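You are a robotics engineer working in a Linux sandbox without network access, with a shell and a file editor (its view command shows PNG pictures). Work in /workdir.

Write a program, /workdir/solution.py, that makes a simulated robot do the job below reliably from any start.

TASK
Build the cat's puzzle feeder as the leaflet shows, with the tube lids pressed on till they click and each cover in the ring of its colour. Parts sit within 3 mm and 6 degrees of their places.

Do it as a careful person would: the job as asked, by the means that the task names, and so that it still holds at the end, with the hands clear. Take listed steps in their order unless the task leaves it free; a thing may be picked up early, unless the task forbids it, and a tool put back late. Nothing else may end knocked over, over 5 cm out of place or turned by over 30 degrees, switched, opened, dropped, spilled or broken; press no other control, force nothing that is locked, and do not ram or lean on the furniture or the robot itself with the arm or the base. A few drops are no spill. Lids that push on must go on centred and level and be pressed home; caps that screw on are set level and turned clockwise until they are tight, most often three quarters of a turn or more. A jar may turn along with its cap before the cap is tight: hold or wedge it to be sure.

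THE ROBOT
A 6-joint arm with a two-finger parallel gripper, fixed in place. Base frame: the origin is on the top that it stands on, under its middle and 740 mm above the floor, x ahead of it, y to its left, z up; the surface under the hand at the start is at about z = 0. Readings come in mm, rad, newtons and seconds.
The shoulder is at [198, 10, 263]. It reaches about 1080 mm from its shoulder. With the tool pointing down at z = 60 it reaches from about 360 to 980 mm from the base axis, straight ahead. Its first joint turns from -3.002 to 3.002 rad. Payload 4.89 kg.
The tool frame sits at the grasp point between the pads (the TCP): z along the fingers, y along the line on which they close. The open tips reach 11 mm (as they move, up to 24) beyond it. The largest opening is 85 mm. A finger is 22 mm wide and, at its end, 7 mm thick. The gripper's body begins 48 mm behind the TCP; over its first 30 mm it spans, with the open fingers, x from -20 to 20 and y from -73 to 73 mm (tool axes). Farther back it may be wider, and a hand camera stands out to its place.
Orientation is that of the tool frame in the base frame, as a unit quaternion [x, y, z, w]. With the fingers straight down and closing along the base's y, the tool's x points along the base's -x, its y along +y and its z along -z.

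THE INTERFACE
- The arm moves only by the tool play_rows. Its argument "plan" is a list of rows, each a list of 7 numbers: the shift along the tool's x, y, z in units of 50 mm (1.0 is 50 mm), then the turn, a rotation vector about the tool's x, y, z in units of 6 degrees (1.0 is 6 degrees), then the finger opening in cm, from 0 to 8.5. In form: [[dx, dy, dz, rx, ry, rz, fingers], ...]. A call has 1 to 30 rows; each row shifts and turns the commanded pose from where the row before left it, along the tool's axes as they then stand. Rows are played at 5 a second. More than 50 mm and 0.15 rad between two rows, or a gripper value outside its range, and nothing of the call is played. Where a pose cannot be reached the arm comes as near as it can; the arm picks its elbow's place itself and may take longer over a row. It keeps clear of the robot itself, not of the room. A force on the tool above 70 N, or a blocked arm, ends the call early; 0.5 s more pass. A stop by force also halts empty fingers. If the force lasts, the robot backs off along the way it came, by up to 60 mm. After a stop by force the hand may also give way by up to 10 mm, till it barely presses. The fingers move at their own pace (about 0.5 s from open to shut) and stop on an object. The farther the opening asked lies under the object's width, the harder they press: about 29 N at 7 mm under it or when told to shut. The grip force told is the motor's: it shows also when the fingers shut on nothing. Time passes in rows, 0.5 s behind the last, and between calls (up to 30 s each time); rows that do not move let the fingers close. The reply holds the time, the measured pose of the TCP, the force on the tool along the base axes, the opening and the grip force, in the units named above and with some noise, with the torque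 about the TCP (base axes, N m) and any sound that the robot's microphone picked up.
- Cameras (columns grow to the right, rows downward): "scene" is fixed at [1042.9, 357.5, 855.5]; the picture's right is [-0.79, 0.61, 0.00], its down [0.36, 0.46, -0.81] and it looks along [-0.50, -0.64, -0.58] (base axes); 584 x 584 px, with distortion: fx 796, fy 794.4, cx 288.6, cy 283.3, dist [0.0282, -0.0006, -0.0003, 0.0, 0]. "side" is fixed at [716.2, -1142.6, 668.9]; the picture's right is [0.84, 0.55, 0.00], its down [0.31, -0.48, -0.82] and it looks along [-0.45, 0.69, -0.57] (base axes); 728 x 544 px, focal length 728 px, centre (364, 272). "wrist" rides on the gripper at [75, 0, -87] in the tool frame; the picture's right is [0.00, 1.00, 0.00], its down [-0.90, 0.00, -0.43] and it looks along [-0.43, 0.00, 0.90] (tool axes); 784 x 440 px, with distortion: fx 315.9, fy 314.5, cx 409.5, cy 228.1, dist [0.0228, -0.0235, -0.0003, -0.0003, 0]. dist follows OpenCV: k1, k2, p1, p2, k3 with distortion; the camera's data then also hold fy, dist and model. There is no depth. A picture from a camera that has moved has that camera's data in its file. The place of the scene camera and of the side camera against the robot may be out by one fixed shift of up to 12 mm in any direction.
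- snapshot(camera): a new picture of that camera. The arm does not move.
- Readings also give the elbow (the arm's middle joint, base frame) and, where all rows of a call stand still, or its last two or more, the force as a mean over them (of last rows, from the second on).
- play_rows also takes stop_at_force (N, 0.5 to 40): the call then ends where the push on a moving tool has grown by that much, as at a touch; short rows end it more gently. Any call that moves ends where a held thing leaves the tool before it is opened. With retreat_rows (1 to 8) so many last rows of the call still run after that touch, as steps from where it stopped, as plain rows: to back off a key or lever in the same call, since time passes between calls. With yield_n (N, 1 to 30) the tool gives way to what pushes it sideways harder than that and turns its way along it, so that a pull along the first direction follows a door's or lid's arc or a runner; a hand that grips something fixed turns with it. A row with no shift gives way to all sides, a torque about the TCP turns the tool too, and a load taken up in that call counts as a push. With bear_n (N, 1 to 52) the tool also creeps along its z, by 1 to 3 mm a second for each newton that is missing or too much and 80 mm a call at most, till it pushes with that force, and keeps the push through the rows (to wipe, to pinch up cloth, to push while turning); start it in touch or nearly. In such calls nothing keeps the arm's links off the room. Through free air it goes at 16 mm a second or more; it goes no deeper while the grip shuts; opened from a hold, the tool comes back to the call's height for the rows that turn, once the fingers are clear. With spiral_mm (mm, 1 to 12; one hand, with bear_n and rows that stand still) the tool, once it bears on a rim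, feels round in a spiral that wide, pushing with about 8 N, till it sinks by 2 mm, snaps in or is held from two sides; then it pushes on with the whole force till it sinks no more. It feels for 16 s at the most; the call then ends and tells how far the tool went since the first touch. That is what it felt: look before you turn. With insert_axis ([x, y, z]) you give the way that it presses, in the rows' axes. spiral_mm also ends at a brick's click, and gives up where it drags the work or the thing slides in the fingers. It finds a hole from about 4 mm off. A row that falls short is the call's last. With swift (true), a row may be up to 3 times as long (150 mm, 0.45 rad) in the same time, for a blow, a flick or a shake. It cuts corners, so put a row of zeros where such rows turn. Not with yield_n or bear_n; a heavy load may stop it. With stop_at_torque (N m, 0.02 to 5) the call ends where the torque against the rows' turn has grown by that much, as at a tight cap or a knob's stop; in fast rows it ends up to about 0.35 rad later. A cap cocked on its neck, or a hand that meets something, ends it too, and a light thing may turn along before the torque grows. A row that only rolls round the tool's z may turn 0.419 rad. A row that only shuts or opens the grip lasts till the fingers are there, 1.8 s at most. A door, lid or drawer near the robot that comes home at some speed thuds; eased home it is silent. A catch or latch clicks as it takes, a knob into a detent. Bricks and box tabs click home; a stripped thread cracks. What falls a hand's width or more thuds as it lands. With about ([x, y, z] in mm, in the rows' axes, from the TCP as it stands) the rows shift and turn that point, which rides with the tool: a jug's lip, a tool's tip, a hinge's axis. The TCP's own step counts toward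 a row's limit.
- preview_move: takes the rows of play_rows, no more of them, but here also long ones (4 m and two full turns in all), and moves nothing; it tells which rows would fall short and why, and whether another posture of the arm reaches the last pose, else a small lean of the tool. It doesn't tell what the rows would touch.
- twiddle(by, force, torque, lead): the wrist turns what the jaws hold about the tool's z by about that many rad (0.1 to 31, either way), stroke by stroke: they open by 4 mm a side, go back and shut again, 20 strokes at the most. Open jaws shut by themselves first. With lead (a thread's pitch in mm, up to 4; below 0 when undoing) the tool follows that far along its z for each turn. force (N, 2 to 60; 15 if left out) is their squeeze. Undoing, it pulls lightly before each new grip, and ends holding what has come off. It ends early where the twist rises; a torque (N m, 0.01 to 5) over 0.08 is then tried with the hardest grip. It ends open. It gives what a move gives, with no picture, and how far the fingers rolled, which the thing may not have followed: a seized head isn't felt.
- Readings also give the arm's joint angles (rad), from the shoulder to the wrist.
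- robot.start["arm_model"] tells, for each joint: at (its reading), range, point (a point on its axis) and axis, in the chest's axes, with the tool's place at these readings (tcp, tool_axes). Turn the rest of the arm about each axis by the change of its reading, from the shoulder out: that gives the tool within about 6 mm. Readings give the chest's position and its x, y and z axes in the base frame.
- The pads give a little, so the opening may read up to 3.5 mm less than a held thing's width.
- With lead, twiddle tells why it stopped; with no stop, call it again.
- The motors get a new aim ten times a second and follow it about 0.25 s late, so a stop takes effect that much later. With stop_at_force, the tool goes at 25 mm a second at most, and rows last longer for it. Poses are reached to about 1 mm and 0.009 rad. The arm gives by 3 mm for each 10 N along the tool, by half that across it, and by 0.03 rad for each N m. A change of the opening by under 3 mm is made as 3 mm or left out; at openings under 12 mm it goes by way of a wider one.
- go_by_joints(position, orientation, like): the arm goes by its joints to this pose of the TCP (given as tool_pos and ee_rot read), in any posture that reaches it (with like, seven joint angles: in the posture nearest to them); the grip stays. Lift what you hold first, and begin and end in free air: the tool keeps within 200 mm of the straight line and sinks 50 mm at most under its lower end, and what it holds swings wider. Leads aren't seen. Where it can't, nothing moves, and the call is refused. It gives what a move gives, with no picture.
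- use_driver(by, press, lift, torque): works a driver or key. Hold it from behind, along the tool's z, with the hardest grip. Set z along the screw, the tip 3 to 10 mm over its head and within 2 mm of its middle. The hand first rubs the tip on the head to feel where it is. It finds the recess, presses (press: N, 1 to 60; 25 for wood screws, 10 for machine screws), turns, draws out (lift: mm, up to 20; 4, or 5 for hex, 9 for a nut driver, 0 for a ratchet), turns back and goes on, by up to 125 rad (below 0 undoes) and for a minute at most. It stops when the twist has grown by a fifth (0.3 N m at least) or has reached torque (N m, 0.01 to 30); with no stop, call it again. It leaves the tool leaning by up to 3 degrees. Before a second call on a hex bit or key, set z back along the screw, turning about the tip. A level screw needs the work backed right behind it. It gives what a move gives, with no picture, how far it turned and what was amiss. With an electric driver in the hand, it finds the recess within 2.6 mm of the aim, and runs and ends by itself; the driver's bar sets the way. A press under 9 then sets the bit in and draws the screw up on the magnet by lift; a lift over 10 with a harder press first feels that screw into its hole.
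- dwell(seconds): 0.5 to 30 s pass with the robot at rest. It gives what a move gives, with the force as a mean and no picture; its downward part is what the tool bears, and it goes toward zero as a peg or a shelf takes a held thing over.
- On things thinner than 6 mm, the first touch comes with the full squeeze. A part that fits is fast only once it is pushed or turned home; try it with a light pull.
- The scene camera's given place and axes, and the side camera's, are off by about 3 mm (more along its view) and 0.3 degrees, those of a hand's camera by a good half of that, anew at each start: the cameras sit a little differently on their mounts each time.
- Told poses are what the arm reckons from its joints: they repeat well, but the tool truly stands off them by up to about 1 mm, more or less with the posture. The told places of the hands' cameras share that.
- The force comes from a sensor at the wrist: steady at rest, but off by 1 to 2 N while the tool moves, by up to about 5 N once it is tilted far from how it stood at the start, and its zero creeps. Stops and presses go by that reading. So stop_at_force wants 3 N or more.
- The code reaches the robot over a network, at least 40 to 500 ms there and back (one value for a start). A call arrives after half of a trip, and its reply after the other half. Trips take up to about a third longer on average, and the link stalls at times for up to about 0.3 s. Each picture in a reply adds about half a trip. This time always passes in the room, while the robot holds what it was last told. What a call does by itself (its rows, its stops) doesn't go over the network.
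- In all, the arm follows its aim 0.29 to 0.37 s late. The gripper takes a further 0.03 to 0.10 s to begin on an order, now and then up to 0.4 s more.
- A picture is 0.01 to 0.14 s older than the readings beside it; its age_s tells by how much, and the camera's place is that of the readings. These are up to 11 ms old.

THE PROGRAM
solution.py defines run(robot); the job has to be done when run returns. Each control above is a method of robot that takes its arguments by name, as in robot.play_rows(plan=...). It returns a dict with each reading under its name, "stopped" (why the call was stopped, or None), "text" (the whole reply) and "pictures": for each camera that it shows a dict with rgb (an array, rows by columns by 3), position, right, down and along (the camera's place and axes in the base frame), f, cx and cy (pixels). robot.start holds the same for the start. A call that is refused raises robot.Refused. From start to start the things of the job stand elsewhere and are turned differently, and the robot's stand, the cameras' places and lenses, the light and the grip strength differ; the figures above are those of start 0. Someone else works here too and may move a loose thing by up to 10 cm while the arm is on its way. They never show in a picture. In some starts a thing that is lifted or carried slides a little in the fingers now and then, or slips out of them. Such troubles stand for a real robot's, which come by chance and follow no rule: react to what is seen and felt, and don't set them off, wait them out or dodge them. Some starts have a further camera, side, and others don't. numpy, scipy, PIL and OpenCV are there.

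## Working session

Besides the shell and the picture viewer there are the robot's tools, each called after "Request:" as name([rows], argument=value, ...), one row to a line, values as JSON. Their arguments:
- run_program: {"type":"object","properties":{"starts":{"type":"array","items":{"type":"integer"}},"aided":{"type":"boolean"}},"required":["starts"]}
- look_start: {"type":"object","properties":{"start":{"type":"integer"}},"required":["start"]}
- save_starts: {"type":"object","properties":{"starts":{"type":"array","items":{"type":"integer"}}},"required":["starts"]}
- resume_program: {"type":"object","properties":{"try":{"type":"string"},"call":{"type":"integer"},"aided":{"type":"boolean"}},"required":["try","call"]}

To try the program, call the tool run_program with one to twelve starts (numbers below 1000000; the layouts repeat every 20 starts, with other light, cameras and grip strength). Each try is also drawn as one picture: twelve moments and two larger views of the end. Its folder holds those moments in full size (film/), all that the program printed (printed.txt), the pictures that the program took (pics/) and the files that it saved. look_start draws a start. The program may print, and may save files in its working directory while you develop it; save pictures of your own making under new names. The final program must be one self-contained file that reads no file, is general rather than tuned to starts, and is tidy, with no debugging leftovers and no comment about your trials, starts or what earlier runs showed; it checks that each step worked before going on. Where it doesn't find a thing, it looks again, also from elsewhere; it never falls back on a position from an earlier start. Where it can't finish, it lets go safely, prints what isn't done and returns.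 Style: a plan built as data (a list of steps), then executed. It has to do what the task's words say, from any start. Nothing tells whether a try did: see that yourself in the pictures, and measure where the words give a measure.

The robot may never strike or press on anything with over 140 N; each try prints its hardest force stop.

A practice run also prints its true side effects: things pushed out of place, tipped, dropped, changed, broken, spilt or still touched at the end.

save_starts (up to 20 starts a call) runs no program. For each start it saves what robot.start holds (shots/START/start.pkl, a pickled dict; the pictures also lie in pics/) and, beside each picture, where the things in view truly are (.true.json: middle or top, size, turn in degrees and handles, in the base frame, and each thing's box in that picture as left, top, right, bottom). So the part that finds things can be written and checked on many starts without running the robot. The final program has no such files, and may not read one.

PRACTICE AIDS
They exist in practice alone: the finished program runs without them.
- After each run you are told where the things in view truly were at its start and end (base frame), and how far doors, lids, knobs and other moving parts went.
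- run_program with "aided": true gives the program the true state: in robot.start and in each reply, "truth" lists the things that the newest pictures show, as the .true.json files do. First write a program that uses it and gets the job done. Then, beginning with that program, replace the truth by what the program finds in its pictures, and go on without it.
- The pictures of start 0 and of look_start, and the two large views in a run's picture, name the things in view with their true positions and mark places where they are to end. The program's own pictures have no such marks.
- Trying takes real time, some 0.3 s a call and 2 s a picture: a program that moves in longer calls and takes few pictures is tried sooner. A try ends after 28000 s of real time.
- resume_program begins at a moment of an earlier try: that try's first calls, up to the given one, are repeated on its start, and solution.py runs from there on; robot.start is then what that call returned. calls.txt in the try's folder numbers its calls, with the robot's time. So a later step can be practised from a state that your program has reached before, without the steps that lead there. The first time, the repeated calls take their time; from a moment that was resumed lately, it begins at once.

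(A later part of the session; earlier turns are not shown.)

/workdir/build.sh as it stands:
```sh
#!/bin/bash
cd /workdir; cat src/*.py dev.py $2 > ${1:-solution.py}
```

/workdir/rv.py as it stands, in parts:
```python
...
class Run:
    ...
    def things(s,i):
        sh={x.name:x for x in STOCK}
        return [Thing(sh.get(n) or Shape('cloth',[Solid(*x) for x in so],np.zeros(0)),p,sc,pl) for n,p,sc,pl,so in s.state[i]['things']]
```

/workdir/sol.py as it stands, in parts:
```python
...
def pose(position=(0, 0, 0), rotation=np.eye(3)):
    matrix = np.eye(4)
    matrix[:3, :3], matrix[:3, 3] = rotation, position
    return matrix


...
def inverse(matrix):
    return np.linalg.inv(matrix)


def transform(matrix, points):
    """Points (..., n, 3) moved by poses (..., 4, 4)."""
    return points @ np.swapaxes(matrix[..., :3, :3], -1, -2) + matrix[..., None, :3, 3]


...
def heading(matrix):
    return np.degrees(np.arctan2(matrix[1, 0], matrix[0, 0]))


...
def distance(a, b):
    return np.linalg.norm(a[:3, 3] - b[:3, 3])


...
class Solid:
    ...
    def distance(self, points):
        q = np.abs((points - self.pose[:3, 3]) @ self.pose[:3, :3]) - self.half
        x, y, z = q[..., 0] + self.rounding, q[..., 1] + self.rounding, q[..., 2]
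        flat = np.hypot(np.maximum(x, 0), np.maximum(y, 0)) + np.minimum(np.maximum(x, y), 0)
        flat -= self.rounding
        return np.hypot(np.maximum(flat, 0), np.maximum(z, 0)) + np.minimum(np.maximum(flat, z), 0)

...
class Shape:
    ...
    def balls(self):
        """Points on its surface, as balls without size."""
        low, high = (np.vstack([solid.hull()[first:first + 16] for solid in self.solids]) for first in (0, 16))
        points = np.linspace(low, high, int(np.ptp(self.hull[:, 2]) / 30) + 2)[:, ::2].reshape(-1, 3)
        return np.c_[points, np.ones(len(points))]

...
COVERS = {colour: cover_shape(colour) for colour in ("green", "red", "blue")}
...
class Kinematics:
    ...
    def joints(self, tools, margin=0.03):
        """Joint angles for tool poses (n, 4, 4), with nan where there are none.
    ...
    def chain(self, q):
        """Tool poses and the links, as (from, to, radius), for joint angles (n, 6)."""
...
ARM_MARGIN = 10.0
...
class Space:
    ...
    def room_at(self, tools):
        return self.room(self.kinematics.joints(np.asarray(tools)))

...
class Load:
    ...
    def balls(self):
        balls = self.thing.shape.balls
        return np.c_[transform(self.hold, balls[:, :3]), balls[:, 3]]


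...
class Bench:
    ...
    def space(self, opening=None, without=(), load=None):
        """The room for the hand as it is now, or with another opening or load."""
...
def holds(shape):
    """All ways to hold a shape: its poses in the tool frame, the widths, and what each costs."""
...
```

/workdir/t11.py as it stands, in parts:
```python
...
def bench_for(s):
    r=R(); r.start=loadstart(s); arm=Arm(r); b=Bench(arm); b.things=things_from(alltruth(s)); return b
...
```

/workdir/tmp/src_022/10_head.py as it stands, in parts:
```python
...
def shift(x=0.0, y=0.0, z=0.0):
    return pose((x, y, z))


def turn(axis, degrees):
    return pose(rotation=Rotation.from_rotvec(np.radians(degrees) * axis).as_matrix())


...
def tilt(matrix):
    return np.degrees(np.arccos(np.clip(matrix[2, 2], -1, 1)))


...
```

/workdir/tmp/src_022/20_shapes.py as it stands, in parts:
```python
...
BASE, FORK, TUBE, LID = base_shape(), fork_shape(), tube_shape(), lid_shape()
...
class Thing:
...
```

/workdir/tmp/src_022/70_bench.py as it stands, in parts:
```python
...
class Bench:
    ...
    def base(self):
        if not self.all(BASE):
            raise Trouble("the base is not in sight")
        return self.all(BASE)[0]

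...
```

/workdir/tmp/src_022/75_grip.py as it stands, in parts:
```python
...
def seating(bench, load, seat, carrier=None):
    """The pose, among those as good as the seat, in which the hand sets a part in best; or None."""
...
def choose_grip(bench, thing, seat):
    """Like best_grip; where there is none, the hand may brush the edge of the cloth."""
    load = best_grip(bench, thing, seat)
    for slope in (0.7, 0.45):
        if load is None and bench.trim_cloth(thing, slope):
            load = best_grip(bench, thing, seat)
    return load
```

```bash
cd /workdir; cat src/45_find.py src/40_fit.py; cat devrun.py dev.py; cat t11.py | head -60; cat rv.py
```

```text
# ---------------------------------------------------------------- finding things

TABLE = (-60.0, 680.0), (-1120.0, 200.0)        # where things may lie, in x and y
LEVEL, LOOSE = (4, 4, 2, 0.05, 0.05, 8), (6, 6, 6, 10, 10, 10)       # freedoms for fit()


def grid(region, step):
    return np.stack(np.meshgrid(*(np.arange(*limits, step) for limits in region), [0.0]), -1).reshape(-1, 3)


def balance(views):
    """Gains for red, green and blue that make the table grey."""
    points = grid(((200, 620), (-1000, 100)), 20)
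    colours = np.vstack([sample(view.rgb, view.project(points))[view.shows(points)] for view in views])
    colours = colours[(colours.max(1) < 245) & (colours.min(1) > 60)]
    return np.median(colours.mean(1, keepdims=True) / colours, 0)


def footings(cells, known, radius):
    """Pairs of a height and the cells at which a thing of some radius may rest that high."""
    bare = np.ones(len(cells), bool)
    for thing in known:
        for height in {BOARD: (POCKET_FLOOR, BOARD_TOP), BASE: (BASE_TOP,)}.get(thing.shape, ()):
            inside = np.abs(transform(inverse(thing.pose), cells)[:, :2]) - thing.shape.solids[0].half[:2]
            bare &= inside.max(1) > -radius
            yield height, cells[inside.max(1) < 8]
    yield 0.0, cells[bare]


def tint(colour, points, views):
    """The share of the views in which points (n, m, 3) have a colour."""
    total, count = np.zeros(len(points)), np.zeros(len(points))
    for view in views:
        found = sample(view.colour(colour), view.project(points))
        shown = found[..., 1] > 0.99
        total += np.sum(found[..., 0] * shown, 1)
        count += shown.sum(1)
    return total / np.maximum(count, min(len(views), 2) * points.shape[1])


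def likeness(shape, poses, views, blur):
    """How well a shape's edges match the views at each of many poses."""
    total, count = np.zeros(len(poses)), np.zeros(len(poses))
    middles = transform(poses, shape.middle[None])[:, 0]
    for view in views:
        inside = np.flatnonzero(np.all(np.abs(view.project(middles) - view.lens[:2, 2])
                                       < 1.2 * view.lens[:2, 2], 1))
        for batch in np.array_split(inside, len(inside) // 1500 + 1):
            if len(batch):
                match, share = edge_match(shape, poses[batch], view, blur)
                total[batch] += np.sum(match * share, 1)
                count[batch] += share.sum(1)
    return total / (count + 0.5)


def lowest(shape, place):
    return transform(place, shape.hull)[:, 2].min()


def score(shape, place, views, others):
    """How sure it is that a shape stands at a pose: 0.5 or more where it does."""
    matches, shares = np.array([support(shape, place, view, others) for view in views]).T
    spots = transform(place[None], np.array(shape.spots))
    if shape is TUBE:
        coloured = 1.4 - 1.6 * tint("teal", spots, views)[0]
    else:
        coloured = 0.4 + tint(shape.colour, spots, views)[0] + 0.5 * tint("glare", spots, views)[0]
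    sunk = max(-2 - lowest(shape, place), 0) if shape.pinches else 0
    return float(matches @ shares / (shares.sum() + 0.15) * np.clip(coloured, 0, 1) - 0.03 * sunk)


def spun(tube, views):
    """A tube's pose, turned about its axis to where the views show its white pins."""
    poses = np.array([tube @ turn(Z, angle) for angle in range(-90, 90, 5)])
    lines = [(side * x, y, PIN_HEIGHT) for y in (0, -8, 8) for side in (-1, 1) for x in (20.5, 23, 25.5, 28)]
    merit = likeness(TUBE, poses, views, 1.0)
    for view in views:
        pixels = view.project(transform(poses, np.array(lines))).reshape(len(poses), 3, -1, 2)
        on, left, right = np.moveaxis(sample(view.rgb, pixels).min(-1), 1, 0)
        lighter = np.clip((on - np.maximum(left, right)) / (on + 30), -0.05, 0.25)
        merit += np.mean(lighter * np.all(sample(view.clear, pixels) > 0.99, 1), 1) / len(views)
    return poses[np.argmax(merit)]


def scan(shape, rest, views, known, region, keep):
    """The likeliest poses, well apart, of a shape that rests in one way somewhere in a region."""
    lying = shift(*-transform(rest, shape.middle[None])[0]) @ rest
    body = transform(lying, shape.hull)
    radius = np.linalg.norm(body[:, :2], axis=1).max()
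    step = float(np.clip(round(radius / 12), 3, 12))
    level = abs(rest[2, 2]) > 0.999
    yaws = [0] if shape.round and level else np.arange(0, shape.period if level else 360,
                                                       np.degrees(1.5 * step / radius))
    turned = np.array([turn(Z, yaw) @ lying for yaw in yaws], np.float32)
    rough, found, scores = shape.thinned(24), [np.zeros((0, 4, 4))], [[]]
    for height, cells in footings(grid(region, step), known if shape.pinches else [], radius):
        middles = cells + (height - body[:, 2].min()) * Z
        colour = "edges" if shape is TUBE and height == BASE_TOP else shape.colour
        around = middles[:, None] + 9 * np.array([X, Y, -X, -Y])
        middles = middles[tint(colour, around, views) > 0.3]
        for first in range(0, len(middles), 1000):
            poses = np.repeat(turned[None], len(middles[first:first + 1000]), 0)
            poses[:, :, :3, 3] += middles[first:first + 1000, None]
            poses = poses.reshape(-1, 4, 4)
            poses = poses[tint(colour, transform(poses, np.array(shape.spots)), views) > 0.5]
            found.append(poses)
            scores.append(likeness(rough, poses, views, step / 2))
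    poses = np.concatenate(found)[np.argsort(-np.concatenate(scores))[:4000]]
    poses = poses[np.argsort(-likeness(shape.thinned(90), poses, views, step / 2))]
    finer = np.linspace(-1, 1, 7) * step
    nudges = np.array([shift(x, y) @ turn(Z, np.degrees(spin / radius))
                       for x in finer for y in finer for spin in (finer if len(yaws) > 1 else [0])])
    best = []
    while len(poses) and len(best) < keep:
        middles = transform(poses, shape.middle[None])[:, 0]
        rough = pose(poses[0, :3, 3] - middles[0], Rotation.from_matrix(poses[0, :3, :3]).as_matrix())
        near = nudges @ rough
        near[:, :3, 3] += middles[0]
        best.append(near[np.argmax(likeness(shape.thinned(120), near, views, max(step / 5, 1.0)))])
        poses = poses[np.linalg.norm((middles - middles[0])[:, :2], axis=1) > 2 * step + 8]
    return best


def locate(shape, guess, views, others, freedom=LOOSE, pivot=None):
    """The thing of this shape that lies near a guess, with its score."""
    pivot = pose(Thing(shape, guess).middle) if pivot is None else pivot
    steps = np.linspace(-1.3, 1.3, 9)
    shifts = np.array([pivot @ shift(x * freedom[0], y * freedom[1]) @ inverse(pivot) for x in steps for y in steps])
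    likeliest = shifts[np.argmax(likeness(shape.thinned(90), shifts @ guess, views, 2.0))] @ guess
    starts, reaches = [guess, likeliest], (6, 4.5, 3.5, 2.5, 2, 1.5, 1.5)
    if shape is TUBE:
        guess = fit(shape, likeliest, views, freedom, others, reaches[:3], pivot)
        if freedom[5] > 5:
            guess = spun(guess, views)
        offsets = np.minimum(freedom[:3], 1.5) * np.array([0 * X, X, Y, Z, -X, -Y, -Z])
        starts = [guess @ shift(*offset) for offset in offsets]
        reaches = reaches[2:]
    places = [fit(shape, start, views, freedom, others, reaches, pivot) for start in starts]
    scores = [score(shape, place, views, others) for place in places]
    return Thing(shape, places[int(np.argmax(scores))], max(scores))


def levelled(place):
    return pose(place[:3, 3]) @ turn(Z, heading(place))


def best_of(things):
    return max(things, key=lambda thing: thing.score)


def locate_resting(shape, guess, views, others):
    """Like locate, but it also tries a thing the other way up, and takes it as level unless it plainly is not."""
    found, middle = locate(shape, guess, views, others), shift(*shape.middle)
    if shape is LID or shape.period and tilt(found.pose) > 60:
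        over = found.pose @ middle @ turn(X, 180) @ inverse(middle)
        found = best_of([found, locate(shape, shift(z=max(-lowest(shape, over), 0)) @ over, views, others)])
    if not 9 < tilt(found.pose) < 171:
        way_up = turn(X, 180 * (tilt(found.pose) > 90))
        rival = locate(shape, levelled(found.pose @ middle) @ way_up @ inverse(middle), views, others, LEVEL)
        return rival if rival.score > found.score - 0.04 else found
    return found


def locate_held(shape, guess, view, width):
    """A part in the fingers: near a guess, unless it has plainly slid or swung away from there."""
    pinch, freedom = view.tool @ shift(z=finger_reach(width) - 8), (3, 0.3, 3, 0.3, 2, 2)
    near = locate(shape, guess, [view], [], freedom, pinch)
    moves = np.array([shift(x, 0, z) for x in range(-12, 13, 2) for z in range(-8, 25, 2)])
    swings = np.array([turn(Y, angle) for angle in range(-30, 31, 2)])
    guesses = pinch @ (moves[:, None] @ swings).reshape(-1, 4, 4) @ inverse(pinch) @ guess
    ends = transform(inverse(view.tool) @ guesses, np.outer([0, 2], shape.middle))
    guesses = guesses[ends[..., 2].min(1) < finger_reach(width) + 1]
    guesses = list(guesses[np.argsort(-likeness(shape.thinned(90), guesses, [view], 2.0))[:3]])
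    guesses += [spun(near.pose, [view])] if shape is TUBE else []
    rivals = [locate(shape, guess, [view], [], freedom, pinch) for guess in guesses]
    return best_of([near] + [rival for rival in rivals
                             if rival.score > near.score + 0.06 + 0.004 * tilt(inverse(near.pose) @ rival.pose)])


def overlaps(thing, others):
    """Whether a thing's core lies inside another thing, or under the table."""
    solids = [solid.moved(shift(z=-other.shape.recess)) for other in others for solid in other.solids] + STAND
    body = thing.solids[0].hull()
    core = np.vstack([body.mean(0) + size * (body - body.mean(0)) for size in (0.15, 0.3, 0.45, 0.6)])
    inside = np.any([core[:, 2] < -2] + [solid.distance(core) < 0 for solid in solids], 0)
    return inside.mean() > 0.25


def nearest_views(views, point, count):
    """The views that show a point best."""
    return sorted(views, key=lambda view: np.linalg.norm(view.camera[:3, 3] - point)
                  + 1000 * (not view.shows(point[None])[0]))[:count]


def find(shape, count, views, known, region=TABLE):
    """Up to count things of a shape that the views show and that are not yet known."""
    found = []
    for rest in [pose(), *shape.rests]:
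        others = solids_of(known) + STAND
        for guess in scan(shape, rest, views, known, region, 2 * count + 2):
            if not overlaps(Thing(shape, guess), known):
                near = nearest_views(views, Thing(shape, guess).middle, 6)
                found.append(locate_resting(shape, guess, near, others) if shape is LID
                             else locate(shape, guess, near, others, LOOSE if shape.pinches else LEVEL))
        kept = []
        for thing in sorted(found, key=lambda thing: -thing.score):
            if thing.score > 0.6 * shape.sure and not overlaps(thing, known + kept):
                kept.append(thing)
        found = kept[:count]
        if len(found) == count and found[-1].score > shape.sure:
            break
    return found


def find_cloth(views):
    """The heap of cloth, as columns that grow higher toward its middle."""
    cells = grid(TABLE, 30)
    teal = tint("teal", cells[:, None] + 9 * np.array([X, Y, -X, -Y]) + 15 * Z, views) > 0.55
    _, patches = cv2.connectedComponents(teal.astype(np.uint8).reshape(len(set(cells[:, 1])), -1))
    sizes = np.bincount(patches.ravel())[1:]
    if sizes.max(initial=0) < 4:
        return []
    heap = (patches == np.argmax(sizes) + 1).astype(np.uint8)
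    heap = cv2.morphologyEx(heap, cv2.MORPH_CLOSE, np.ones((3, 3)))
    inward = cv2.distanceTransform(heap, cv2.DIST_L2, 3).ravel()
    return [cylinder(20, 0, min(45 * depth, 125)).moved(shift(*cell)) for cell, depth in zip(cells, inward) if depth]



# ---------------------------------------------------------------- fitting shapes to pictures

def drawn(view, poses, points, along):
    """Pixel places and stretches in a view of edge samples (n, m, 3) of a shape at n poses."""
    matrix = (view.lens @ (inverse(view.camera) @ poses)[:, :3]).astype(np.float32)
    place = transform(matrix, points)
    ahead = along @ np.swapaxes(matrix[:, :, :3], 1, 2)
    depth = np.maximum(place[..., 2:], 1.0)
    pixels = place[..., :2] / depth
    return pixels, (ahead[..., :2] - pixels * ahead[..., 2:]) / depth


def eyes_of(view, poses):
    return np.einsum("nji,nj->ni", poses[:, :3, :3], view.camera[:3, 3] - poses[:, :3, 3])


def edge_match(shape, poses, view, blur):
    """For each pose and edge sample: how well the view has that edge, and its share of the
    whole outline, which is zero where the view does not show its place."""
    points, along, seen = shape.outline(eyes_of(view, poses))
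    pixels, stretches = drawn(view, poses, points, along)
    found = sample(view.edges(blur), pixels)
    dx, dy = stretches[..., 0], stretches[..., 1]
    square = dx * dx + dy * dy + 1e-6
    match = (found[..., 0] * (dx * dx - dy * dy) + found[..., 1] * 2 * dx * dy) / square
    lengths = np.sqrt(square) * seen
    return match, lengths / np.maximum(lengths.sum(1, keepdims=True), 1e-3) * (found[..., 2] > 0.99)


def unhidden(shape, place, view, others):
    """Which edge samples of a shape no other solid hides."""
    points = transform(place, shape.outline(eyes_of(view, place[None]))[0][0])
    eye, middle = view.camera[:3, 3], points.mean(0)
    size = np.linalg.norm(points - middle, axis=1).max()
    free = np.ones(len(points), bool)
    for solid in others:
        if solid.distance(np.linspace(middle, eye, 24)).min() < size + 10:
            free &= ~solid.hides(points, eye)
    return free


def edge_offsets(view, pixels, normals, reach):
    """How far along each normal the likeliest edge lies, in pixels, and how plain it is."""
    steps = np.arange(-np.ceil(reach) - 1, np.ceil(reach) + 1.1, 0.5)
    places = pixels[:, None] + steps[:, None] * normals[:, None]
    gx, gy = (sample(gradient, places) for gradient in view.gradients)
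    nx, ny = normals[:, 0, None, None], normals[:, 1, None, None]
    across, along = np.sum((gx * nx + gy * ny) ** 2, -1), np.sum((gy * nx - gx * ny) ** 2, -1)
    strength = np.sqrt(across)
    plain = np.maximum(across - 3 * along, 0) / (across + (3 * view.grain) ** 2)
    peak = (strength[:, 1:-1] >= strength[:, :-2]) & (strength[:, 1:-1] > strength[:, 2:])
    peak &= sample(view.clear, places)[:, 1:-1] > 0.99
    best = 1 + np.argmax(peak * plain[:, 1:-1] * np.exp(-(steps[1:-1] / reach) ** 2), 1)
    rows = np.arange(len(pixels))
    before, at, after = (strength[rows, np.clip(best + i, 0, len(steps) - 1)] for i in (-2, 0, 2))
    finer = np.clip(0.5 * (after - before) / np.maximum(2 * at - before - after, 1e-3), -0.5, 0.5)
    return steps[best] + finer, plain[rows, best] * peak[rows, best - 1]


def edge_equations(shape, place, pivot, view, free, reach):
    """Offsets of the edges, their weights, and how they change as the pivot or the camera moves."""
    points, along, seen = shape.outline(eyes_of(view, place[None]))
    pixels, stretches = drawn(view, place[None], points, along)
    used = seen[0] & free & (sample(view.clear, pixels[0]) > 0.99)
    if not used.any():
        return np.zeros(0), np.zeros(0), np.zeros((0, 12))
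    points, pixels, stretches = transform(place, points[0, used]), pixels[0, used], stretches[0, used]
    normals = unit(stretches @ np.array([[0, 1], [-1, 0]]))
    offsets, plain = edge_offsets(view, pixels, normals, reach)
    weights = np.minimum(np.linalg.norm(stretches, axis=1) / 3, 1.5) * plain / (1 + (offsets / (0.35 * reach)) ** 2)
    local = transform(inverse(view.camera), points)
    pull = np.c_[normals, -np.sum(normals * pixels, 1)] @ view.lens / local[:, 2:]
    own = pull @ view.camera[:3, :3].T @ pivot[:3, :3]
    return offsets, weights, np.c_[own, np.cross(transform(inverse(pivot), points), own),
                                   -pull, -np.cross(local, pull)]


def fit(shape, start, views, freedom, others, reaches, pivot=None, mount=None):
    """The pose near start at which a shape's edges lie on those of the views.

    freedom tells how far it may move: mm along the pivot's axes, then degrees about them. The
    pivot is an upright frame at its middle unless given. Edges are sought as many pixels
    away as each of the reaches. With a mount, the camera's seat on the hand is fitted too.
    """
    first = pivot = pose(transform(start, shape.middle[None])[0]) if pivot is None else pivot
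    riding = inverse(pivot) @ start
    count = 12 if mount else 6
    stiffness = np.r_[freedom[:3], np.radians(freedom[3:]), 1.5, 1.5, 3.0, [0.004] * 3][:count] ** -2
    free = [unhidden(shape, start, view, others) for view in views]
    for reach in reaches:
        equations = [edge_equations(shape, pivot @ riding, pivot, view, mask, reach)
                     for view, mask in zip(views, free)]
        offsets, weights, slopes = (np.concatenate(column) for column in zip(*equations))
        weighted = slopes[:, :count].T * weights / (0.8 * reach) ** 2
        gone = np.r_[difference(first, pivot), difference(pose(), mount.error) if mount else []]
        step = np.linalg.solve(weighted @ slopes[:, :count] + np.diag(stiffness),
                               weighted @ offsets - gone * stiffness)
        pivot = pivot @ twist(step[:6])
        if mount:
            mount.error = mount.error @ twist(step[6:])
    return pivot @ riding


def support(shape, place, view, others=(), blur=0.6):
    """The share of a shape's edges that a view bears out, and the share that it could show."""
    match, share = edge_match(shape, place[None], view, blur)
    share = share[0] * unhidden(shape, place, view, others)
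    return float(match[0] @ share / max(share.sum(), 1e-3)), float(share.sum())


_run=run
MAXT=8; LIMIT=2400
_init=Builder.__init__
def _i(self,robot): _init(self,robot); STATE['b']=self
Builder.__init__=_i
class Abort(BaseException): pass
class Spy:
    def __init__(self,r): self.r=r; self.start=r.start; self.Refused=r.Refused; self.widths=[]; self.w=85; self.state=[]; self.calls=[]
    def snap(self):
        b=STATE['b']; a=b.arm; m=a.mount
        return dict(things=[(t.shape.name,t.pose.copy(),t.score,t.placed,t.shape.solids if t.shape.name=='cloth' else None) for t in b.bench.things],
                    hold=(a.load.thing.shape.name,a.load.hold.copy()) if a.load else None,mount=(m.told,m.error.copy(),m.balance),aim=a.aim.copy(),tool=a.tool,opening=a.opening,
                    held=[t for t in b.bench.all(a.load.thing.shape) if not t.placed].index(a.load.thing) if a.load and a.load.thing in b.bench.things else 0,
                    rings=tuple(s.shape.colour for s in sorted(b.steps[10:],key=lambda s:s.seat[0,3])) or ('green','red','blue'))
    def __getattr__(self,n):
        f=getattr(self.r,n)
        def g(**k):
            if sum('TROUBLE' in l for l in LOG)>=MAXT or STATE.get('t',0)>LIMIT: raise Abort()
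            out=f(**k)
            if 'time_s' in out: STATE['t']=out['time_s']
            if 'grip_width' in out: self.w=out['grip_width']
            if n=='snapshot':
                STATE['pic']=STATE.get('pic',0)+1; self.widths.append(self.w); self.state.append(dict(self.snap(),truth=out.get('truth')))
            else: self.calls.append((n,k,STATE['b'].arm.aim.copy() if 'b' in STATE else None,{a:b for a,b in out.items() if a not in ('pictures','truth')}))
            if out.get('heard') and out['heard']!='snap': note('HEARD',out['heard'])
            if out.get('stopped') and 'as much as was asked' not in out['stopped']: note('STOPPED',out['stopped'],np.array(out['tool_pos']))
            return out
        return g
def run(robot):
    import traceback,pickle
    spy=Spy(robot)
    try: _run(spy)
    except Abort: note('ABORT'); print('ABORT')
    except Exception: note('CRASH',traceback.format_exc()); print('CRASH',traceback.format_exc()[-600:])
    note('END'); pickle.dump({k:robot.start.get(k) for k in ('arm_model','chest position')},open('model.pkl','wb'))
    st=[dict(s,things=[(*t[:4],[(x.pose,x.half,x.rounding) for x in t[4]] if t[4] else None) for t in s['things']]) for s in spy.state]
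    open('log.txt','w').write('\n'.join(LOG)+'\n'); pickle.dump(spy.widths,open('widths.pkl','wb')); pickle.dump(st,open('state.pkl','wb')); pickle.dump(spy.calls,open('calls.pkl','wb'))


def note(*a):
    import time
    out=[]
    for x in a:
        if isinstance(x,Thing): out.append('%s(%.1f %.1f %.1f y%.1f t%.1f s%.2f)'%(x.shape.name,*x.pose[:3,3],heading(x.pose),tilt(x.pose),x.score))
        elif isinstance(x,np.ndarray): out.append(np.array2string(x,precision=2,suppress_small=True,max_line_width=200))
        elif isinstance(x,float): out.append('%.2f'%x)
        else: out.append(str(x))
    LOG.append('%6.1f %4.0f p%03d '%(STATE.get('t',0),time.process_time(),STATE.get('pic',0))+' '.join(out))
    if STATE.get('echo'): print(LOG[-1])
LOG=[]; STATE={}
OFF={}
from ds import *
from common import load as loadstart
from feas import alltruth
import sys,time
class R: pass
def bench_for(s):
    r=R(); r.start=loadstart(s); arm=Arm(r); b=Bench(arm); b.things=things_from(alltruth(s)); return b
if __name__=='__main__':
  for s in map(int,sys.argv[1:]):
    b=bench_for(s); B=b.base.pose; out=[]; t0=time.time()
    seats={FORK:[B@shift(x,y,6) for x,y in SLOTS],TUBE:[B@shift(x,40,54) for x in (-62,0,62)],LID:[B@shift(x,40,122) for x in (-62,0,62)]}
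    for c,w in zip(('blue','red','green'),WELLS): seats[COVERS[c]]=[B@shift(*w,17)]
    for sh,S in seats.items():
        for seat in S:
            for t in sorted([t for t in b.all(sh) if not t.placed],key=lambda t:distance(t.pose,seat)):
                L=choose_grip(b,t,seat)
                if L: break
            else: out.append('NONE %s %s'%(sh.name,t.pose[:3,3])); t.pose=seat; t.placed=True; continue
            tool=t.pose@inverse(L.hold); lean=180-tilt(tool); rel=180-tilt(L.hold)
            w=b.space(L.width+12).way(b.arm.aim if b.arm.aim[2,3]>300 else shift(z=100)@b.arm.aim,tool@shift(z=-HOVER))
            direct=seating(b,L,seat) is not None
            if lean>1 or not direct or w is None: out.append('%s(%d,%d) lean%d rel%d %s%s'%(sh.name,*t.pose[:2,3],lean,rel,'direct' if direct else 'stage',' NOWAY' if w is None else ''))
            t.pose=seat; t.placed=True; b.arm.aim=shift(z=300)@B@hand(0)
    print(s,'%.0fs'%(time.time()-t0),'; '.join(out),flush=True)
from ds import *
import json,re,os
def run_dir(n,s): return glob.glob(f'/workdir/runs/{n:03d}_start{s}')[0]
def pic_of(f):
    j=json.load(open(f[:-4]+'.json')); j=j.get('camera',j) if isinstance(j.get('camera'),dict) else j
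    j['rgb']=cv2.imread(f)[:,:,::-1]; return j
class Run:
    def __init__(s,n,st):
        s.d=run_dir(n,st); s.files=sorted(glob.glob(s.d+'/pics/*_wrist.png'),key=lambda f:int(os.path.basename(f).split('_')[0]))
        s.widths=[85]+pickle.load(open(s.d+'/widths.pkl','rb'))
        s.state=[None]+pickle.load(open(s.d+'/state.pkl','rb')) if os.path.exists(s.d+'/state.pkl') else None
        from common import load
        if s.state: s.mount=Mount(*s.state[-1]['mount'])
        else:
            st0=load(st); tool=pose(st0['tool_pos'],Rotation.from_quat(st0['ee_rot']).as_matrix())
            s.mount=Mount(inverse(tool)@camera_pose(pic_of(s.files[0])))
            l=[l for l in open(s.d+'/log.txt') if ' mount ' in l][0]
            a,b=[np.array(x.split(),float) for x in re.findall(r'\[(.*?)\]',l)]
            s.mount.error=twist(np.r_[a,np.radians(b)])
            s.mount.balance=balance([s.view(i) for i in range(1,10)])
        if s.state:
            s.mount.told=pose(CAMERA_PLACE,s.mount.told[:3,:3])
            s.gap=np.median([(s.state[p]['tool']@s.mount.told)[:3,3]-json.load(open(s.files[p][:-4]+'.json')).get('position') for p in range(1,min(len(s.state),40))],0)
    def pic(s,i):
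        p=pic_of(s.files[i]); p['position']=p['position']+s.gap; return p
    def view(s,i,load=()): return View(s.pic(i),s.mount,s.widths[i],load)
    def things(s,i):
        sh={x.name:x for x in STOCK}
        return [Thing(sh.get(n) or Shape('cloth',[Solid(*x) for x in so],np.zeros(0)),p,sc,pl) for n,p,sc,pl,so in s.state[i]['things']]
```

```bash
cd /workdir; cat src/30_view.py; ls runs | tail -8; ls runs/022_*14* | head; cat sm.sh
```

```text
# ---------------------------------------------------------------- pictures

# hue and its span in degrees, least and most saturation, with the table taken as grey
COLOURS = {"orange": (22, 18, 0.38, 2), "wood": (40, 28, 0.2, 2), "red": (0, 14, 0.35, 2),
           "green": (125, 28, 0.2, 2), "blue": (218, 16, 0.4, 2), "teal": (180, 16, 0.27, 2),
           "slate": (212, 22, 0.15, 0.5), "glass": (195, 45, 0.04, 0.5)}

CAMERA_PLACE = (75.0, 0.0, -87.0)       # in the tool frame


def finger_hulls(opening):
    """Point sets in the tool frame whose hulls cover the gripper as its camera sees it."""
    tip, gap = finger_reach(opening), opening / 2
    profiles = [(11.5, [(gap - 0.3, tip), (gap + 7.5, tip), (gap - 0.3, tip - 38), (gap + 7.5, tip - 38)]),
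                (8, [(gap + 6, tip - 6), (gap + 15, tip - 12), (gap + 17, tip - 40), (gap + 6, tip - 40)]),
                (20, [(gap, tip - 41), (gap + 14, tip - 41), (22, -90), (5, -90)]),
                (12, [(gap, tip - 38), (gap + 32, tip - 44), (70 + 0.1 * opening, -80), (20, -90)]),
                (30, [(0, -64), (40, -64), (0, -90), (40, -90)])]
    return [np.array([(x, side * y, z) for x in (-half, half) for y, z in profile])
            for half, profile in profiles for side in (-1, 1)]


def sample(image, pixels):
    """Values of an image at pixel places (..., 2), interpolated."""
    flat = np.asarray(pixels, np.float32).reshape(-1, 2)
    rows = np.pad(flat, ((0, 1024 - len(flat) % 1024), (0, 0))).reshape(-1, 1024, 2)
    values = cv2.remap(image, rows, None, cv2.INTER_LINEAR)
    return values.reshape(-1, *image.shape[2:])[:len(flat)].reshape(*pixels.shape[:-1], *image.shape[2:])


def camera_pose(picture):
    axes = np.c_[picture["right"], picture["down"], picture["along"]]
    return pose(picture["position"], Rotation.from_matrix(axes).as_matrix())


@dataclass
class Mount:
    """Where the hand camera is told to sit on the tool, and how it truly sits against that."""
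    told: np.ndarray
    error: np.ndarray = field(default_factory=pose)
    balance: np.ndarray = field(default_factory=lambda: np.ones(3, np.float32))


class View:
    """A picture of the hand camera, freed of its lens's distortion."""

    def __init__(self, picture, mount, opening, load=()):
        self.mount, self.told = mount, camera_pose(picture)
        self.lens = np.array([[picture["f"], 0, picture["cx"]],
                              [0, picture.get("fy", picture["f"]), picture["cy"]], [0, 0, 1]])
        raw = np.asarray(picture["rgb"])[..., :3].astype(np.float32)
        source, _ = cv2.initUndistortRectifyMap(self.lens, np.array(picture.get("dist", np.zeros(5))),
                                                None, self.lens, raw.shape[1::-1], cv2.CV_32FC2)
        self.rgb = cv2.GaussianBlur(cv2.remap(raw, source, None, cv2.INTER_CUBIC), (0, 0), 0.7)
        self.clear = np.all((source > 4) & (source < np.array(raw.shape[1::-1]) - 5), -1).astype(np.float32)
        for hull in [*finger_hulls(opening), *load]:
            outline = cv2.convexHull(np.round(self.project(transform(self.tool, hull))).astype(np.int32))
            cv2.fillConvexPoly(self.clear, outline, 0)
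        self.fields = {}

    @property
    def camera(self):
        return self.told @ self.mount.error

    @property
    def tool(self):
        return self.told @ inverse(self.mount.told)

    def project(self, points):
        """Pixel places of points; those beside or behind the camera land far outside."""
        local = transform(inverse(self.camera), points) @ self.lens.T
        return np.clip(local[..., :2] / np.maximum(local[..., 2:], 1.0), -9000, 9000)

    def shows(self, points):
        return sample(self.clear, self.project(points)) > 0.99

    @cached_property
    def gradients(self):
        return [cv2.Sobel(self.rgb, cv2.CV_32F, dx, 1 - dx, scale=1 / 8) for dx in (1, 0)]

    @cached_property
    def grain(self):
        """The gradient that noise alone makes."""
        gx, gy = self.gradients
        return max(float(np.median(np.sqrt(np.sum(gx * gx + gy * gy, -1))[self.clear > 0])), 0.8)

    def forget(self):
        """Keeps only the newest of the derived pictures."""
        self.fields = dict(list(self.fields.items())[-3:])

    def edges(self, blur):
        """The direction of edges as a doubled angle, of length 1 on a plain edge; then the mask."""
        if blur not in self.fields:
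            self.forget()
            gx, gy = self.gradients
            xx, yy, xy = np.sum(gx * gx, -1), np.sum(gy * gy, -1), np.sum(gx * gy, -1)
            doubled = np.dstack([yy - xx, -2 * xy]) / (xx + yy + (2.5 * self.grain) ** 2)[..., None]
            self.fields[blur] = np.dstack([cv2.GaussianBlur(doubled, (0, 0), blur), self.clear])
        return self.fields[blur]

    def colour(self, name):
        """How much each pixel has the named colour, or "glare" or "edges" nearby, from 0 to 1; then the mask."""
        if name not in self.fields:
            self.forget()
            if name == "glare":
                share = (self.rgb.max(-1) - 235) / 12
            elif name in COLOURS:
                hue, saturation, value = cv2.split(cv2.cvtColor(self.rgb * self.mount.balance / 255, cv2.COLOR_RGB2HSV))
                middle, span, least, most = COLOURS[name]
                off = np.abs((hue - middle + 180) % 360 - 180)
                share = 0.5 + np.minimum.reduce([(span - off) / 6, (saturation / least - 1) * 2,
                                                 (most - saturation) / 0.1, (value - 0.1) / 0.05])
            else:
                plain = np.linalg.norm(self.edges(1.0)[..., :2], axis=-1) > 0.3
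                share = cv2.dilate(plain.astype(np.float32), np.ones((17, 17)))
            self.fields[name] = np.dstack([np.clip(share, 0, 1), self.clear])
        return self.fields[name]
021_start17
021_start6
022_start12
022_start14
022_start15
022_start16
022_start18
022_start19
calls.pkl
calls.txt
film
film.png
log.txt
model.pkl
pics
printed.txt
solution.py
state.pkl
#!/bin/bash
# summary of a run number
for d in $(ls -d /workdir/runs/$(printf %03d $1)_start* | sort -t t -k4 -n); do echo "== $(basename $d) $(tail -1 $d/log.txt | cut -c1-20) hops:$(grep -c ' lower ' $d/log.txt) hooks:$(grep -c ' hook ' $d/log.txt) stages:$(grep -c 'stage at' $d/log.txt)"; grep "TROUBLE\|CRASH\|ABORT\|SLID\|HEARD\|Error" $d/log.txt | cut -c1-${2:-110} | head -${3:-7}; done
```

```bash
cd /workdir; export OMP_NUM_THREADS=1 OPENBLAS_NUM_THREADS=1; ./build.sh sol.py; cat > t42.py <<'E'
from rv import *
from t11 import bench_for
r=Run(22,14); b=bench_for(14); print([(t.shape.name,t.pose[:3,3].round(),round(heading(t.pose))) for t in b.things if t.shape.name in('leaflet','green cover','board')])
T=r.things(119); b.things=T; b.cloth=[t for t in T if t.shape.name=='cloth'][0]
print([(t.shape.name,t.pose[:3,3].round(),round(heading(t.pose)),round(t.score,2)) for t in T if not t.placed])
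sh=COVERS['green']; th=[t for t in T if t.shape is sh][0]; K=b.arm.kinematics
poses,widths,costs=holds(sh); tools=th.pose@inverse(poses)
lean=np.degrees(np.arccos(np.clip(-tools[:,2,2],-1,1))); tools=tools[lean<85]; lean=lean[lean<85]
q=K.joints(tools); ok=~np.isnan(q[:,0]); tools=tools[ok]; lean=lean[ok]; q=q[ok]
print(sorted(set(lean.round())))
w=b.space(29.7); r0=w.room_at(tools)
for i in np.argsort(-r0)[:6]:
    tl,links=K.chain(q[i:i+1]); out=[]
    for t in T:
        for k,s in enumerate(t.solids):
            g=(s.distance(transform(tl[0],w.balls[:,:3]))-w.balls[:,3]); 
            if g.min()<6: out.append((t.shape.name,k,'hand',w.balls[g.argmin()].round(1).tolist(),round(g.min(),1)))
            for j,(a,c,rad) in enumerate(links[1:]):
                g=s.distance(np.linspace(a[0],c[0],12))-rad-ARM_MARGIN
                if g.min()<6: out.append((t.shape.name,k,'link',j+1,round(g.min(),1)))
    print(round(r0[i],1),round(lean[i]),round(heading(tools[i])),tools[i][:3,3].round(),q[i].round(2),out)
E
python3 t42.py
```

```text
[('green cover', array([  148., -1008.,     0.]), 165), ('board', array([ 348., -245.,    0.]), 111), ('leaflet', array([  42., -550.,    0.]), 90)]
[('cloth', array([0., 0., 0.]), 0, 0.0), ('base', array([ 329., -563.,   -0.]), 90, 0.8), ('board', array([ 345., -833.,   -1.]), 90, 0.74), ('board', array([ 347., -244.,    0.]), 111, 0.85), ('leaflet', array([  48., -588.,    4.]), 88, 0.73), ('green cover', array([  149., -1007.,     0.]), 0, 0.63), ('red cover', array([ 389., -748.,    6.]), -1, 0.76), ('blue cover', array([ 491., -674.,   -1.]), 0, 0.71)]
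[np.float64(22.0), np.float64(30.0), np.float64(37.0), np.float64(45.0), np.float64(52.0), np.float64(60.0), np.float64(67.0), np.float64(75.0), np.float64(82.0)]
-0.1 45 45 [ 162. -993.   40.] [-1.47  1.6   0.21  2.37  2.15  0.71] [('green cover', 0, 'hand', [11.0, -14.8, 23.2, 0.0], np.float64(2.9)), ('green cover', 1, 'hand', [11.0, -14.8, 23.2, 0.0], np.float64(-0.1)), ('green cover', 2, 'hand', [7.6, -18.4, 19.6, 3.6], np.float64(3.7)), ('green cover', 3, 'hand', [-7.6, -18.4, 19.6, 3.6], np.float64(5.9))]
-0.1 45 -135 [ 162. -993.   40.] [-1.47  1.6   0.21  2.37  2.15 -2.43] [('green cover', 0, 'hand', [-11.0, -14.8, 23.2, 0.0], np.float64(2.9)), ('green cover', 1, 'hand', [-11.0, -14.8, 23.2, 0.0], np.float64(-0.1)), ('green cover', 2, 'hand', [-7.6, -18.4, 19.6, 3.6], np.float64(3.7)), ('green cover', 3, 'hand', [7.6, -18.4, 19.6, 3.6], np.float64(5.9))]
-16.6 30 -120 [ 154. -998.   49.] [-1.55  1.49  0.29  2.24  1.83 -2.66] [('leaflet', 0, 'link', 4, np.float64(-16.6)), ('green cover', 2, 'hand', [-11.0, 14.8, 23.2, 0.0], np.float64(4.6)), ('green cover', 3, 'hand', [0.0, 18.4, 19.6, 3.6], np.float64(5.9))]
-16.6 30 60 [ 154. -998.   49.] [-1.55  1.49  0.29  2.24  1.83  0.48] [('leaflet', 0, 'link', 4, np.float64(-16.6)), ('green cover', 2, 'hand', [11.0, -14.8, 23.2, 0.0], np.float64(4.6)), ('green cover', 3, 'hand', [0.0, -18.4, 19.6, 3.6], np.float64(5.9))]
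-17.0 30 -120 [ 157. -993.   45.] [-1.54  1.46  0.36  2.28  1.84 -2.65] [('leaflet', 0, 'link', 4, np.float64(-17.0)), ('green cover', 1, 'hand', [-11.0, -14.8, 23.2, 0.0], np.float64(3.0)), ('green cover', 3, 'hand', [7.6, 18.4, 19.6, 3.6], np.float64(5.9))]
-17.0 30 60 [ 157. -993.   45.] [-1.54  1.46  0.36  2.28  1.84  0.49] [('leaflet', 0, 'link', 4, np.float64(-17.0)), ('green cover', 1, 'hand', [11.0, 14.8, 23.2, 0.0], np.float64(3.0)), ('green cover', 3, 'hand', [-7.6, 18.4, 19.6, 3.6], np.float64(5.9))]
```

View /workdir/runs/022_start14/film.png

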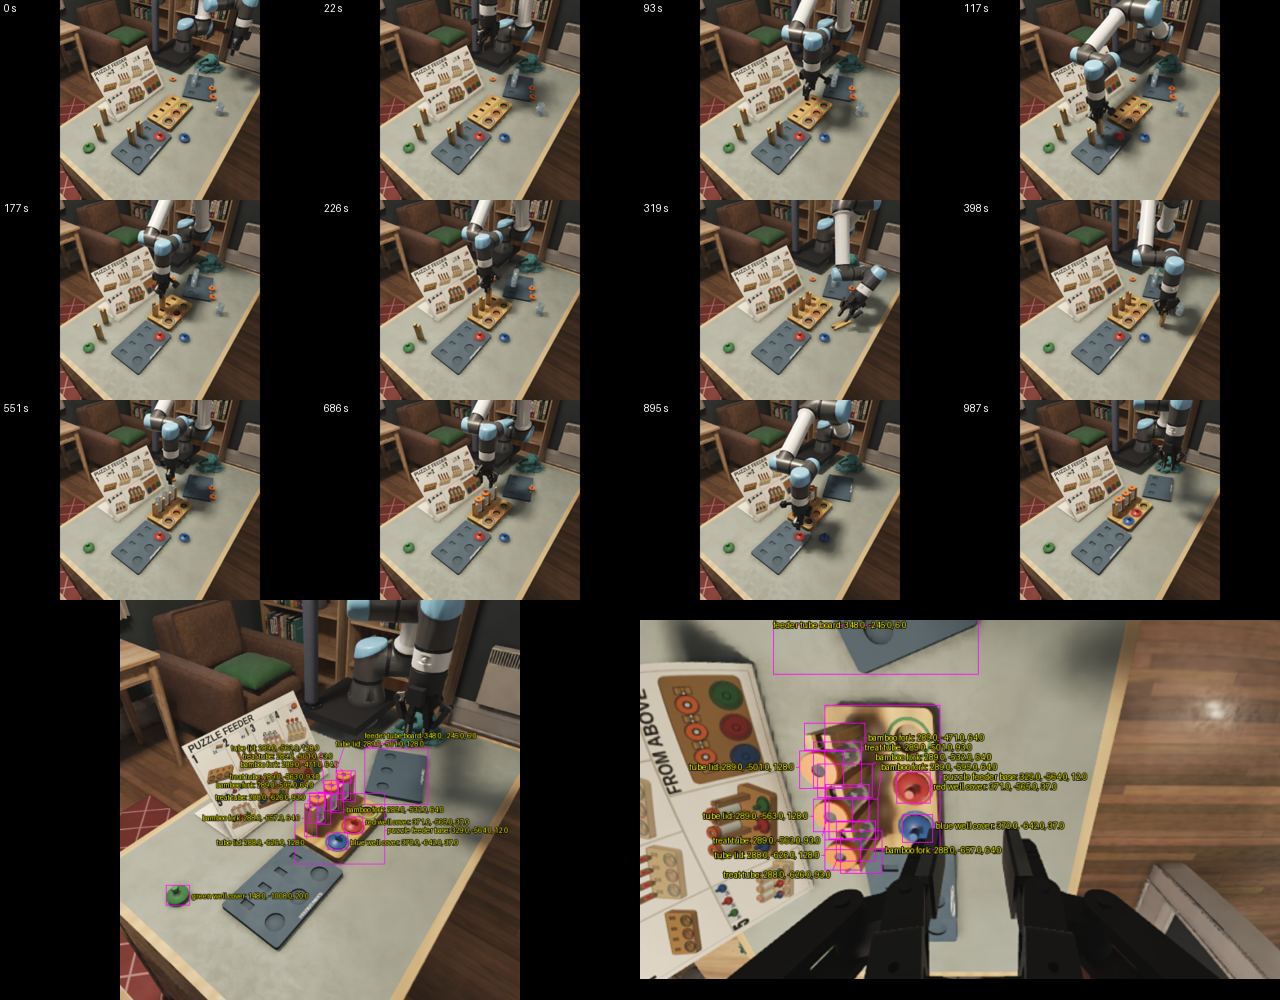

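```bash
cd /workdir; export OMP_NUM_THREADS=1 OPENBLAS_NUM_THREADS=1; cat ed.py; cat > t43.py <<'E'
from rv import *
from t11 import bench_for
import collections
P=collections.defaultdict(list)
for s in range(20):
    b=bench_for(s); o=b.arm.kinematics.origin
    print(s,o.round(),end='; ')
    for t in b.things: P[t.shape.name.split()[-1]].append((*t.pose[:2,3],np.linalg.norm(t.pose[:2,3]-o[:2]),s))
print()
for k,v in P.items():
    v=np.array(v); print(k,v.min(0).round()[:3],v.max(0).round()[:3],'far',v[np.argsort(-v[:,2])[:5]].round().tolist(),'near',v[np.argsort(v[:,2])[:3]].round().tolist())
E
python3 t43.py; grep -h "found leaflet" runs/02[12]_*/log.txt | cut -c18-100
```

```text
def sub(f,a,b,c=1):
    s=open(f).read(); assert a in s,(f,a); open(f,'w').write(s.replace(a,b) if c==0 else s.replace(a,b,c))
def cut(f,a,b,new):
    s=open(f).read(); i=s.index(a); j=s.index(b,i+1) if b else len(s); open(f,'w').write(s[:i]+new+s[j:])
0 [ 60.   0. 263.]; 1 [ 60.   0. 263.]; 2 [ 60.  -0. 263.]; 3 [ 60.   0. 263.]; 4 [ 60.  -0. 263.]; 5 [ 60.  -0. 263.]; 6 [ 60.   0. 263.]; 7 [ 60.  -0. 263.]; 8 [ 60.   0. 263.]; 9 [ 60.   0. 263.]; 10 [ 60.   0. 263.]; 11 [ 60.   0. 263.]; 12 [ 60.   0. 263.]; 13 [ 60.   0. 263.]; 14 [ 60.   0. 263.]; 15 [ 60.  -0. 263.]; 16 [ 60.   0. 263.]; 17 [ 60.  -0. 263.]; 18 [ 60.   0. 263.]; 19 [ 60.   0. 263.]; 
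base [ 316. -598.  522.] [ 380. -445.  652.] far [[321.0, -598.0, 652.0, 2.0], [370.0, -553.0, 634.0, 1.0], [380.0, -541.0, 629.0, 16.0], [360.0, -548.0, 625.0, 18.0], [329.0, -564.0, 625.0, 14.0]] near [[333.0, -445.0, 522.0, 15.0], [322.0, -454.0, 524.0, 9.0], [345.0, -450.0, 533.0, 5.0]]
fork [  89. -967.  427.] [ 582. -405. 1052.] far [[473.0, -967.0, 1052.0, 18.0], [582.0, -899.0, 1040.0, 11.0], [475.0, -897.0, 988.0, 15.0], [483.0, -884.0, 980.0, 13.0], [580.0, -830.0, 979.0, 1.0]] near [[195.0, -405.0, 427.0, 5.0], [214.0, -543.0, 564.0, 13.0], [193.0, -582.0, 597.0, 15.0]]
tube [ 136. -465.  241.] [560.  -9. 639.] far [[560.0, -398.0, 639.0, 14.0], [479.0, -465.0, 626.0, 7.0], [545.0, -297.0, 569.0, 9.0], [478.0, -385.0, 568.0, 13.0], [543.0, -235.0, 537.0, 1.0]] near [[236.0, -165.0, 241.0, 9.0], [307.0, -77.0, 259.0, 5.0], [190.0, -229.0, 263.0, 7.0]]
cover [  112. -1008.   628.] [ 608. -560. 1029.] far [[535.0, -913.0, 1029.0, 17.0], [493.0, -927.0, 1023.0, 11.0], [282.0, -992.0, 1017.0, 8.0], [148.0, -1008.0, 1012.0, 14.0], [277.0, -984.0, 1008.0, 12.0]] near [[211.0, -609.0, 628.0, 6.0], [203.0, -622.0, 638.0, 0.0], [212.0, -645.0, 663.0, 18.0]]
lid [ 154. -441.  131.] [572.  22. 659.] far [[572.0, -414.0, 659.0, 19.0], [495.0, -426.0, 609.0, 8.0], [474.0, -441.0, 605.0, 3.0], [485.0, -416.0, 595.0, 17.0], [530.0, -360.0, 592.0, 12.0]] near [[171.0, -69.0, 131.0, 7.0], [199.0, -44.0, 146.0, 12.0], [169.0, -151.0, 186.0, 11.0]]
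leaflet [  23. -587.  448.] [  48. -446.  587.] far [[42.0, -587.0, 587.0, 2.0], [48.0, -573.0, 573.0, 17.0], [40.0, -567.0, 567.0, 16.0], [42.0, -550.0, 550.0, 1.0], [42.0, -550.0, 550.0, 14.0]] near [[23.0, -446.0, 448.0, 9.0], [47.0, -453.0, 453.0, 15.0], [42.0, -483.0, 483.0, 13.0]]
board [ 345. -785.  329.] [ 375. -165.  835.] far [[345.0, -785.0, 835.0, 0.0], [345.0, -735.0, 788.0, 9.0], [354.0, -292.0, 414.0, 2.0], [375.0, -236.0, 394.0, 18.0], [345.0, -265.0, 389.0, 6.0]] near [[345.0, -165.0, 329.0, 5.0], [345.0, -165.0, 329.0, 15.0], [346.0, -204.0, 351.0, 0.0]]
cloth [293. -21. 234.] [293.  79. 246.] far [[293.0, 79.0, 246.0, 13.0], [293.0, 79.0, 246.0, 11.0], [293.0, 29.0, 235.0, 4.0], [293.0, 29.0, 235.0, 14.0], [293.0, -21.0, 234.0, 2.0]] near [[293.0, -21.0, 234.0, 2.0], [293.0, 29.0, 235.0, 14.0], [293.0, 29.0, 235.0, 4.0]]
found leaflet leaflet(28.8 -540.8 1.0 y86.2 t0.0 s0.62)
found leaflet leaflet(27.5 -469.3 5.8 y89.0 t0.0 s0.69)
found leaflet leaflet(30.6 -529.2 5.6 y93.4 t0.0 s0.69)
found leaflet leaflet(41.8 -481.4 5.4 y85.1 t0.0 s0.69)
found leaflet leaflet(47.9 -573.0 4.7 y97.9 t0.0 s0.62)
found leaflet leaflet(46.4 -532.6 4.6 y85.4 t0.0 s0.67)
found leaflet leaflet(30.5 -529.3 5.6 y93.4 t0.0 s0.68)
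found leaflet leaflet(47.8 -587.8 4.4 y87.7 t0.1 s0.73)
found leaflet leaflet(47.0 -451.3 0.1 y90.3 t0.0 s0.66)
found leaflet leaflet(41.3 -566.7 5.0 y90.6 t0.0 s0.71)
found leaflet leaflet(41.7 -529.4 1.6 y90.5 t0.0 s0.69)
found leaflet leaflet(26.5 -531.9 0.2 y90.7 t0.0 s0.66)
```

```bash
cd /workdir; export OMP_NUM_THREADS=1 OPENBLAS_NUM_THREADS=1; cat > t44.py <<'E'
from rv import *
from t11 import bench_for
import sys,time
r=Run(22,14); b=bench_for(14)
T=r.things(119); T=[t for t in T if t.placed or not t.shape.pinches]; b.cloth=[t for t in T if t.shape.name=='cloth'][0]
kind=sys.argv[1]
sh=COVERS['green'] if kind=='cover' else FORK
b.things=T
seat=b.base.pose@(shift(78,-42,17) if kind=='cover' else shift(93,40,6))
if kind!='cover': T=[t for t in T if not t.placed]
for y in (-880,-940,-980,-1010,-1040):
    row=[]
    for x in (90,120,150,190,240,500,560,600):
        if np.hypot(x-60,y)>1075: row.append('   .   '); continue
        th=Thing(sh,shift(x,y)@turn(Z,float(sys.argv[2]) if len(sys.argv)>2 else 0)); b.things=T+[th]; t0=time.time()
        L=choose_grip(b,th,seat)
        row.append('  NONE ' if L is None else '%3d%s%2.0fs'%(180-tilt(th.pose@inverse(L.hold)),'d' if seating(b,L,seat) is not None else 's',time.time()-t0))
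    print(y,' '.join(row),flush=True)
E
python3 t44.py cover > tmp/o1 & python3 t44.py fork 0 > tmp/o2; wait; cat tmp/o1 tmp/o2
```

```text
-880  29d 0s  22d 0s  15d 0s   7d 0s   0d 0s  15d 0s  22d 0s  30d 0s
-940  30d 0s  29d 0s  15d 0s  15d 0s  14d 0s  30d 0s  45s 0s    .   
-980   NONE    NONE   30d 0s  22d 0s  22d 0s   NONE     .       .   
-1010   NONE    NONE    NONE   37s 0s  30d 0s    .       .       .   
-1040   NONE    NONE    NONE    NONE    NONE     .       .       .   
-880   0d 0s   0d 0s   0d 0s   0d 0s   0d 0s  22d 0s  30d 0s  37s 0s
-940   7d 0s   7d 0s   7d 0s  15d 0s  15d 0s  37s 0s  52s 0s    .   
-980  15d 0s  15d 0s  15d 0s  22d 0s  22d 0s   NONE     .       .   
-1010   NONE    NONE    NONE   22d 0s  30d 0s    .       .       .   
-1040   NONE    NONE    NONE    NONE   37s 0s    .       .       .   
```

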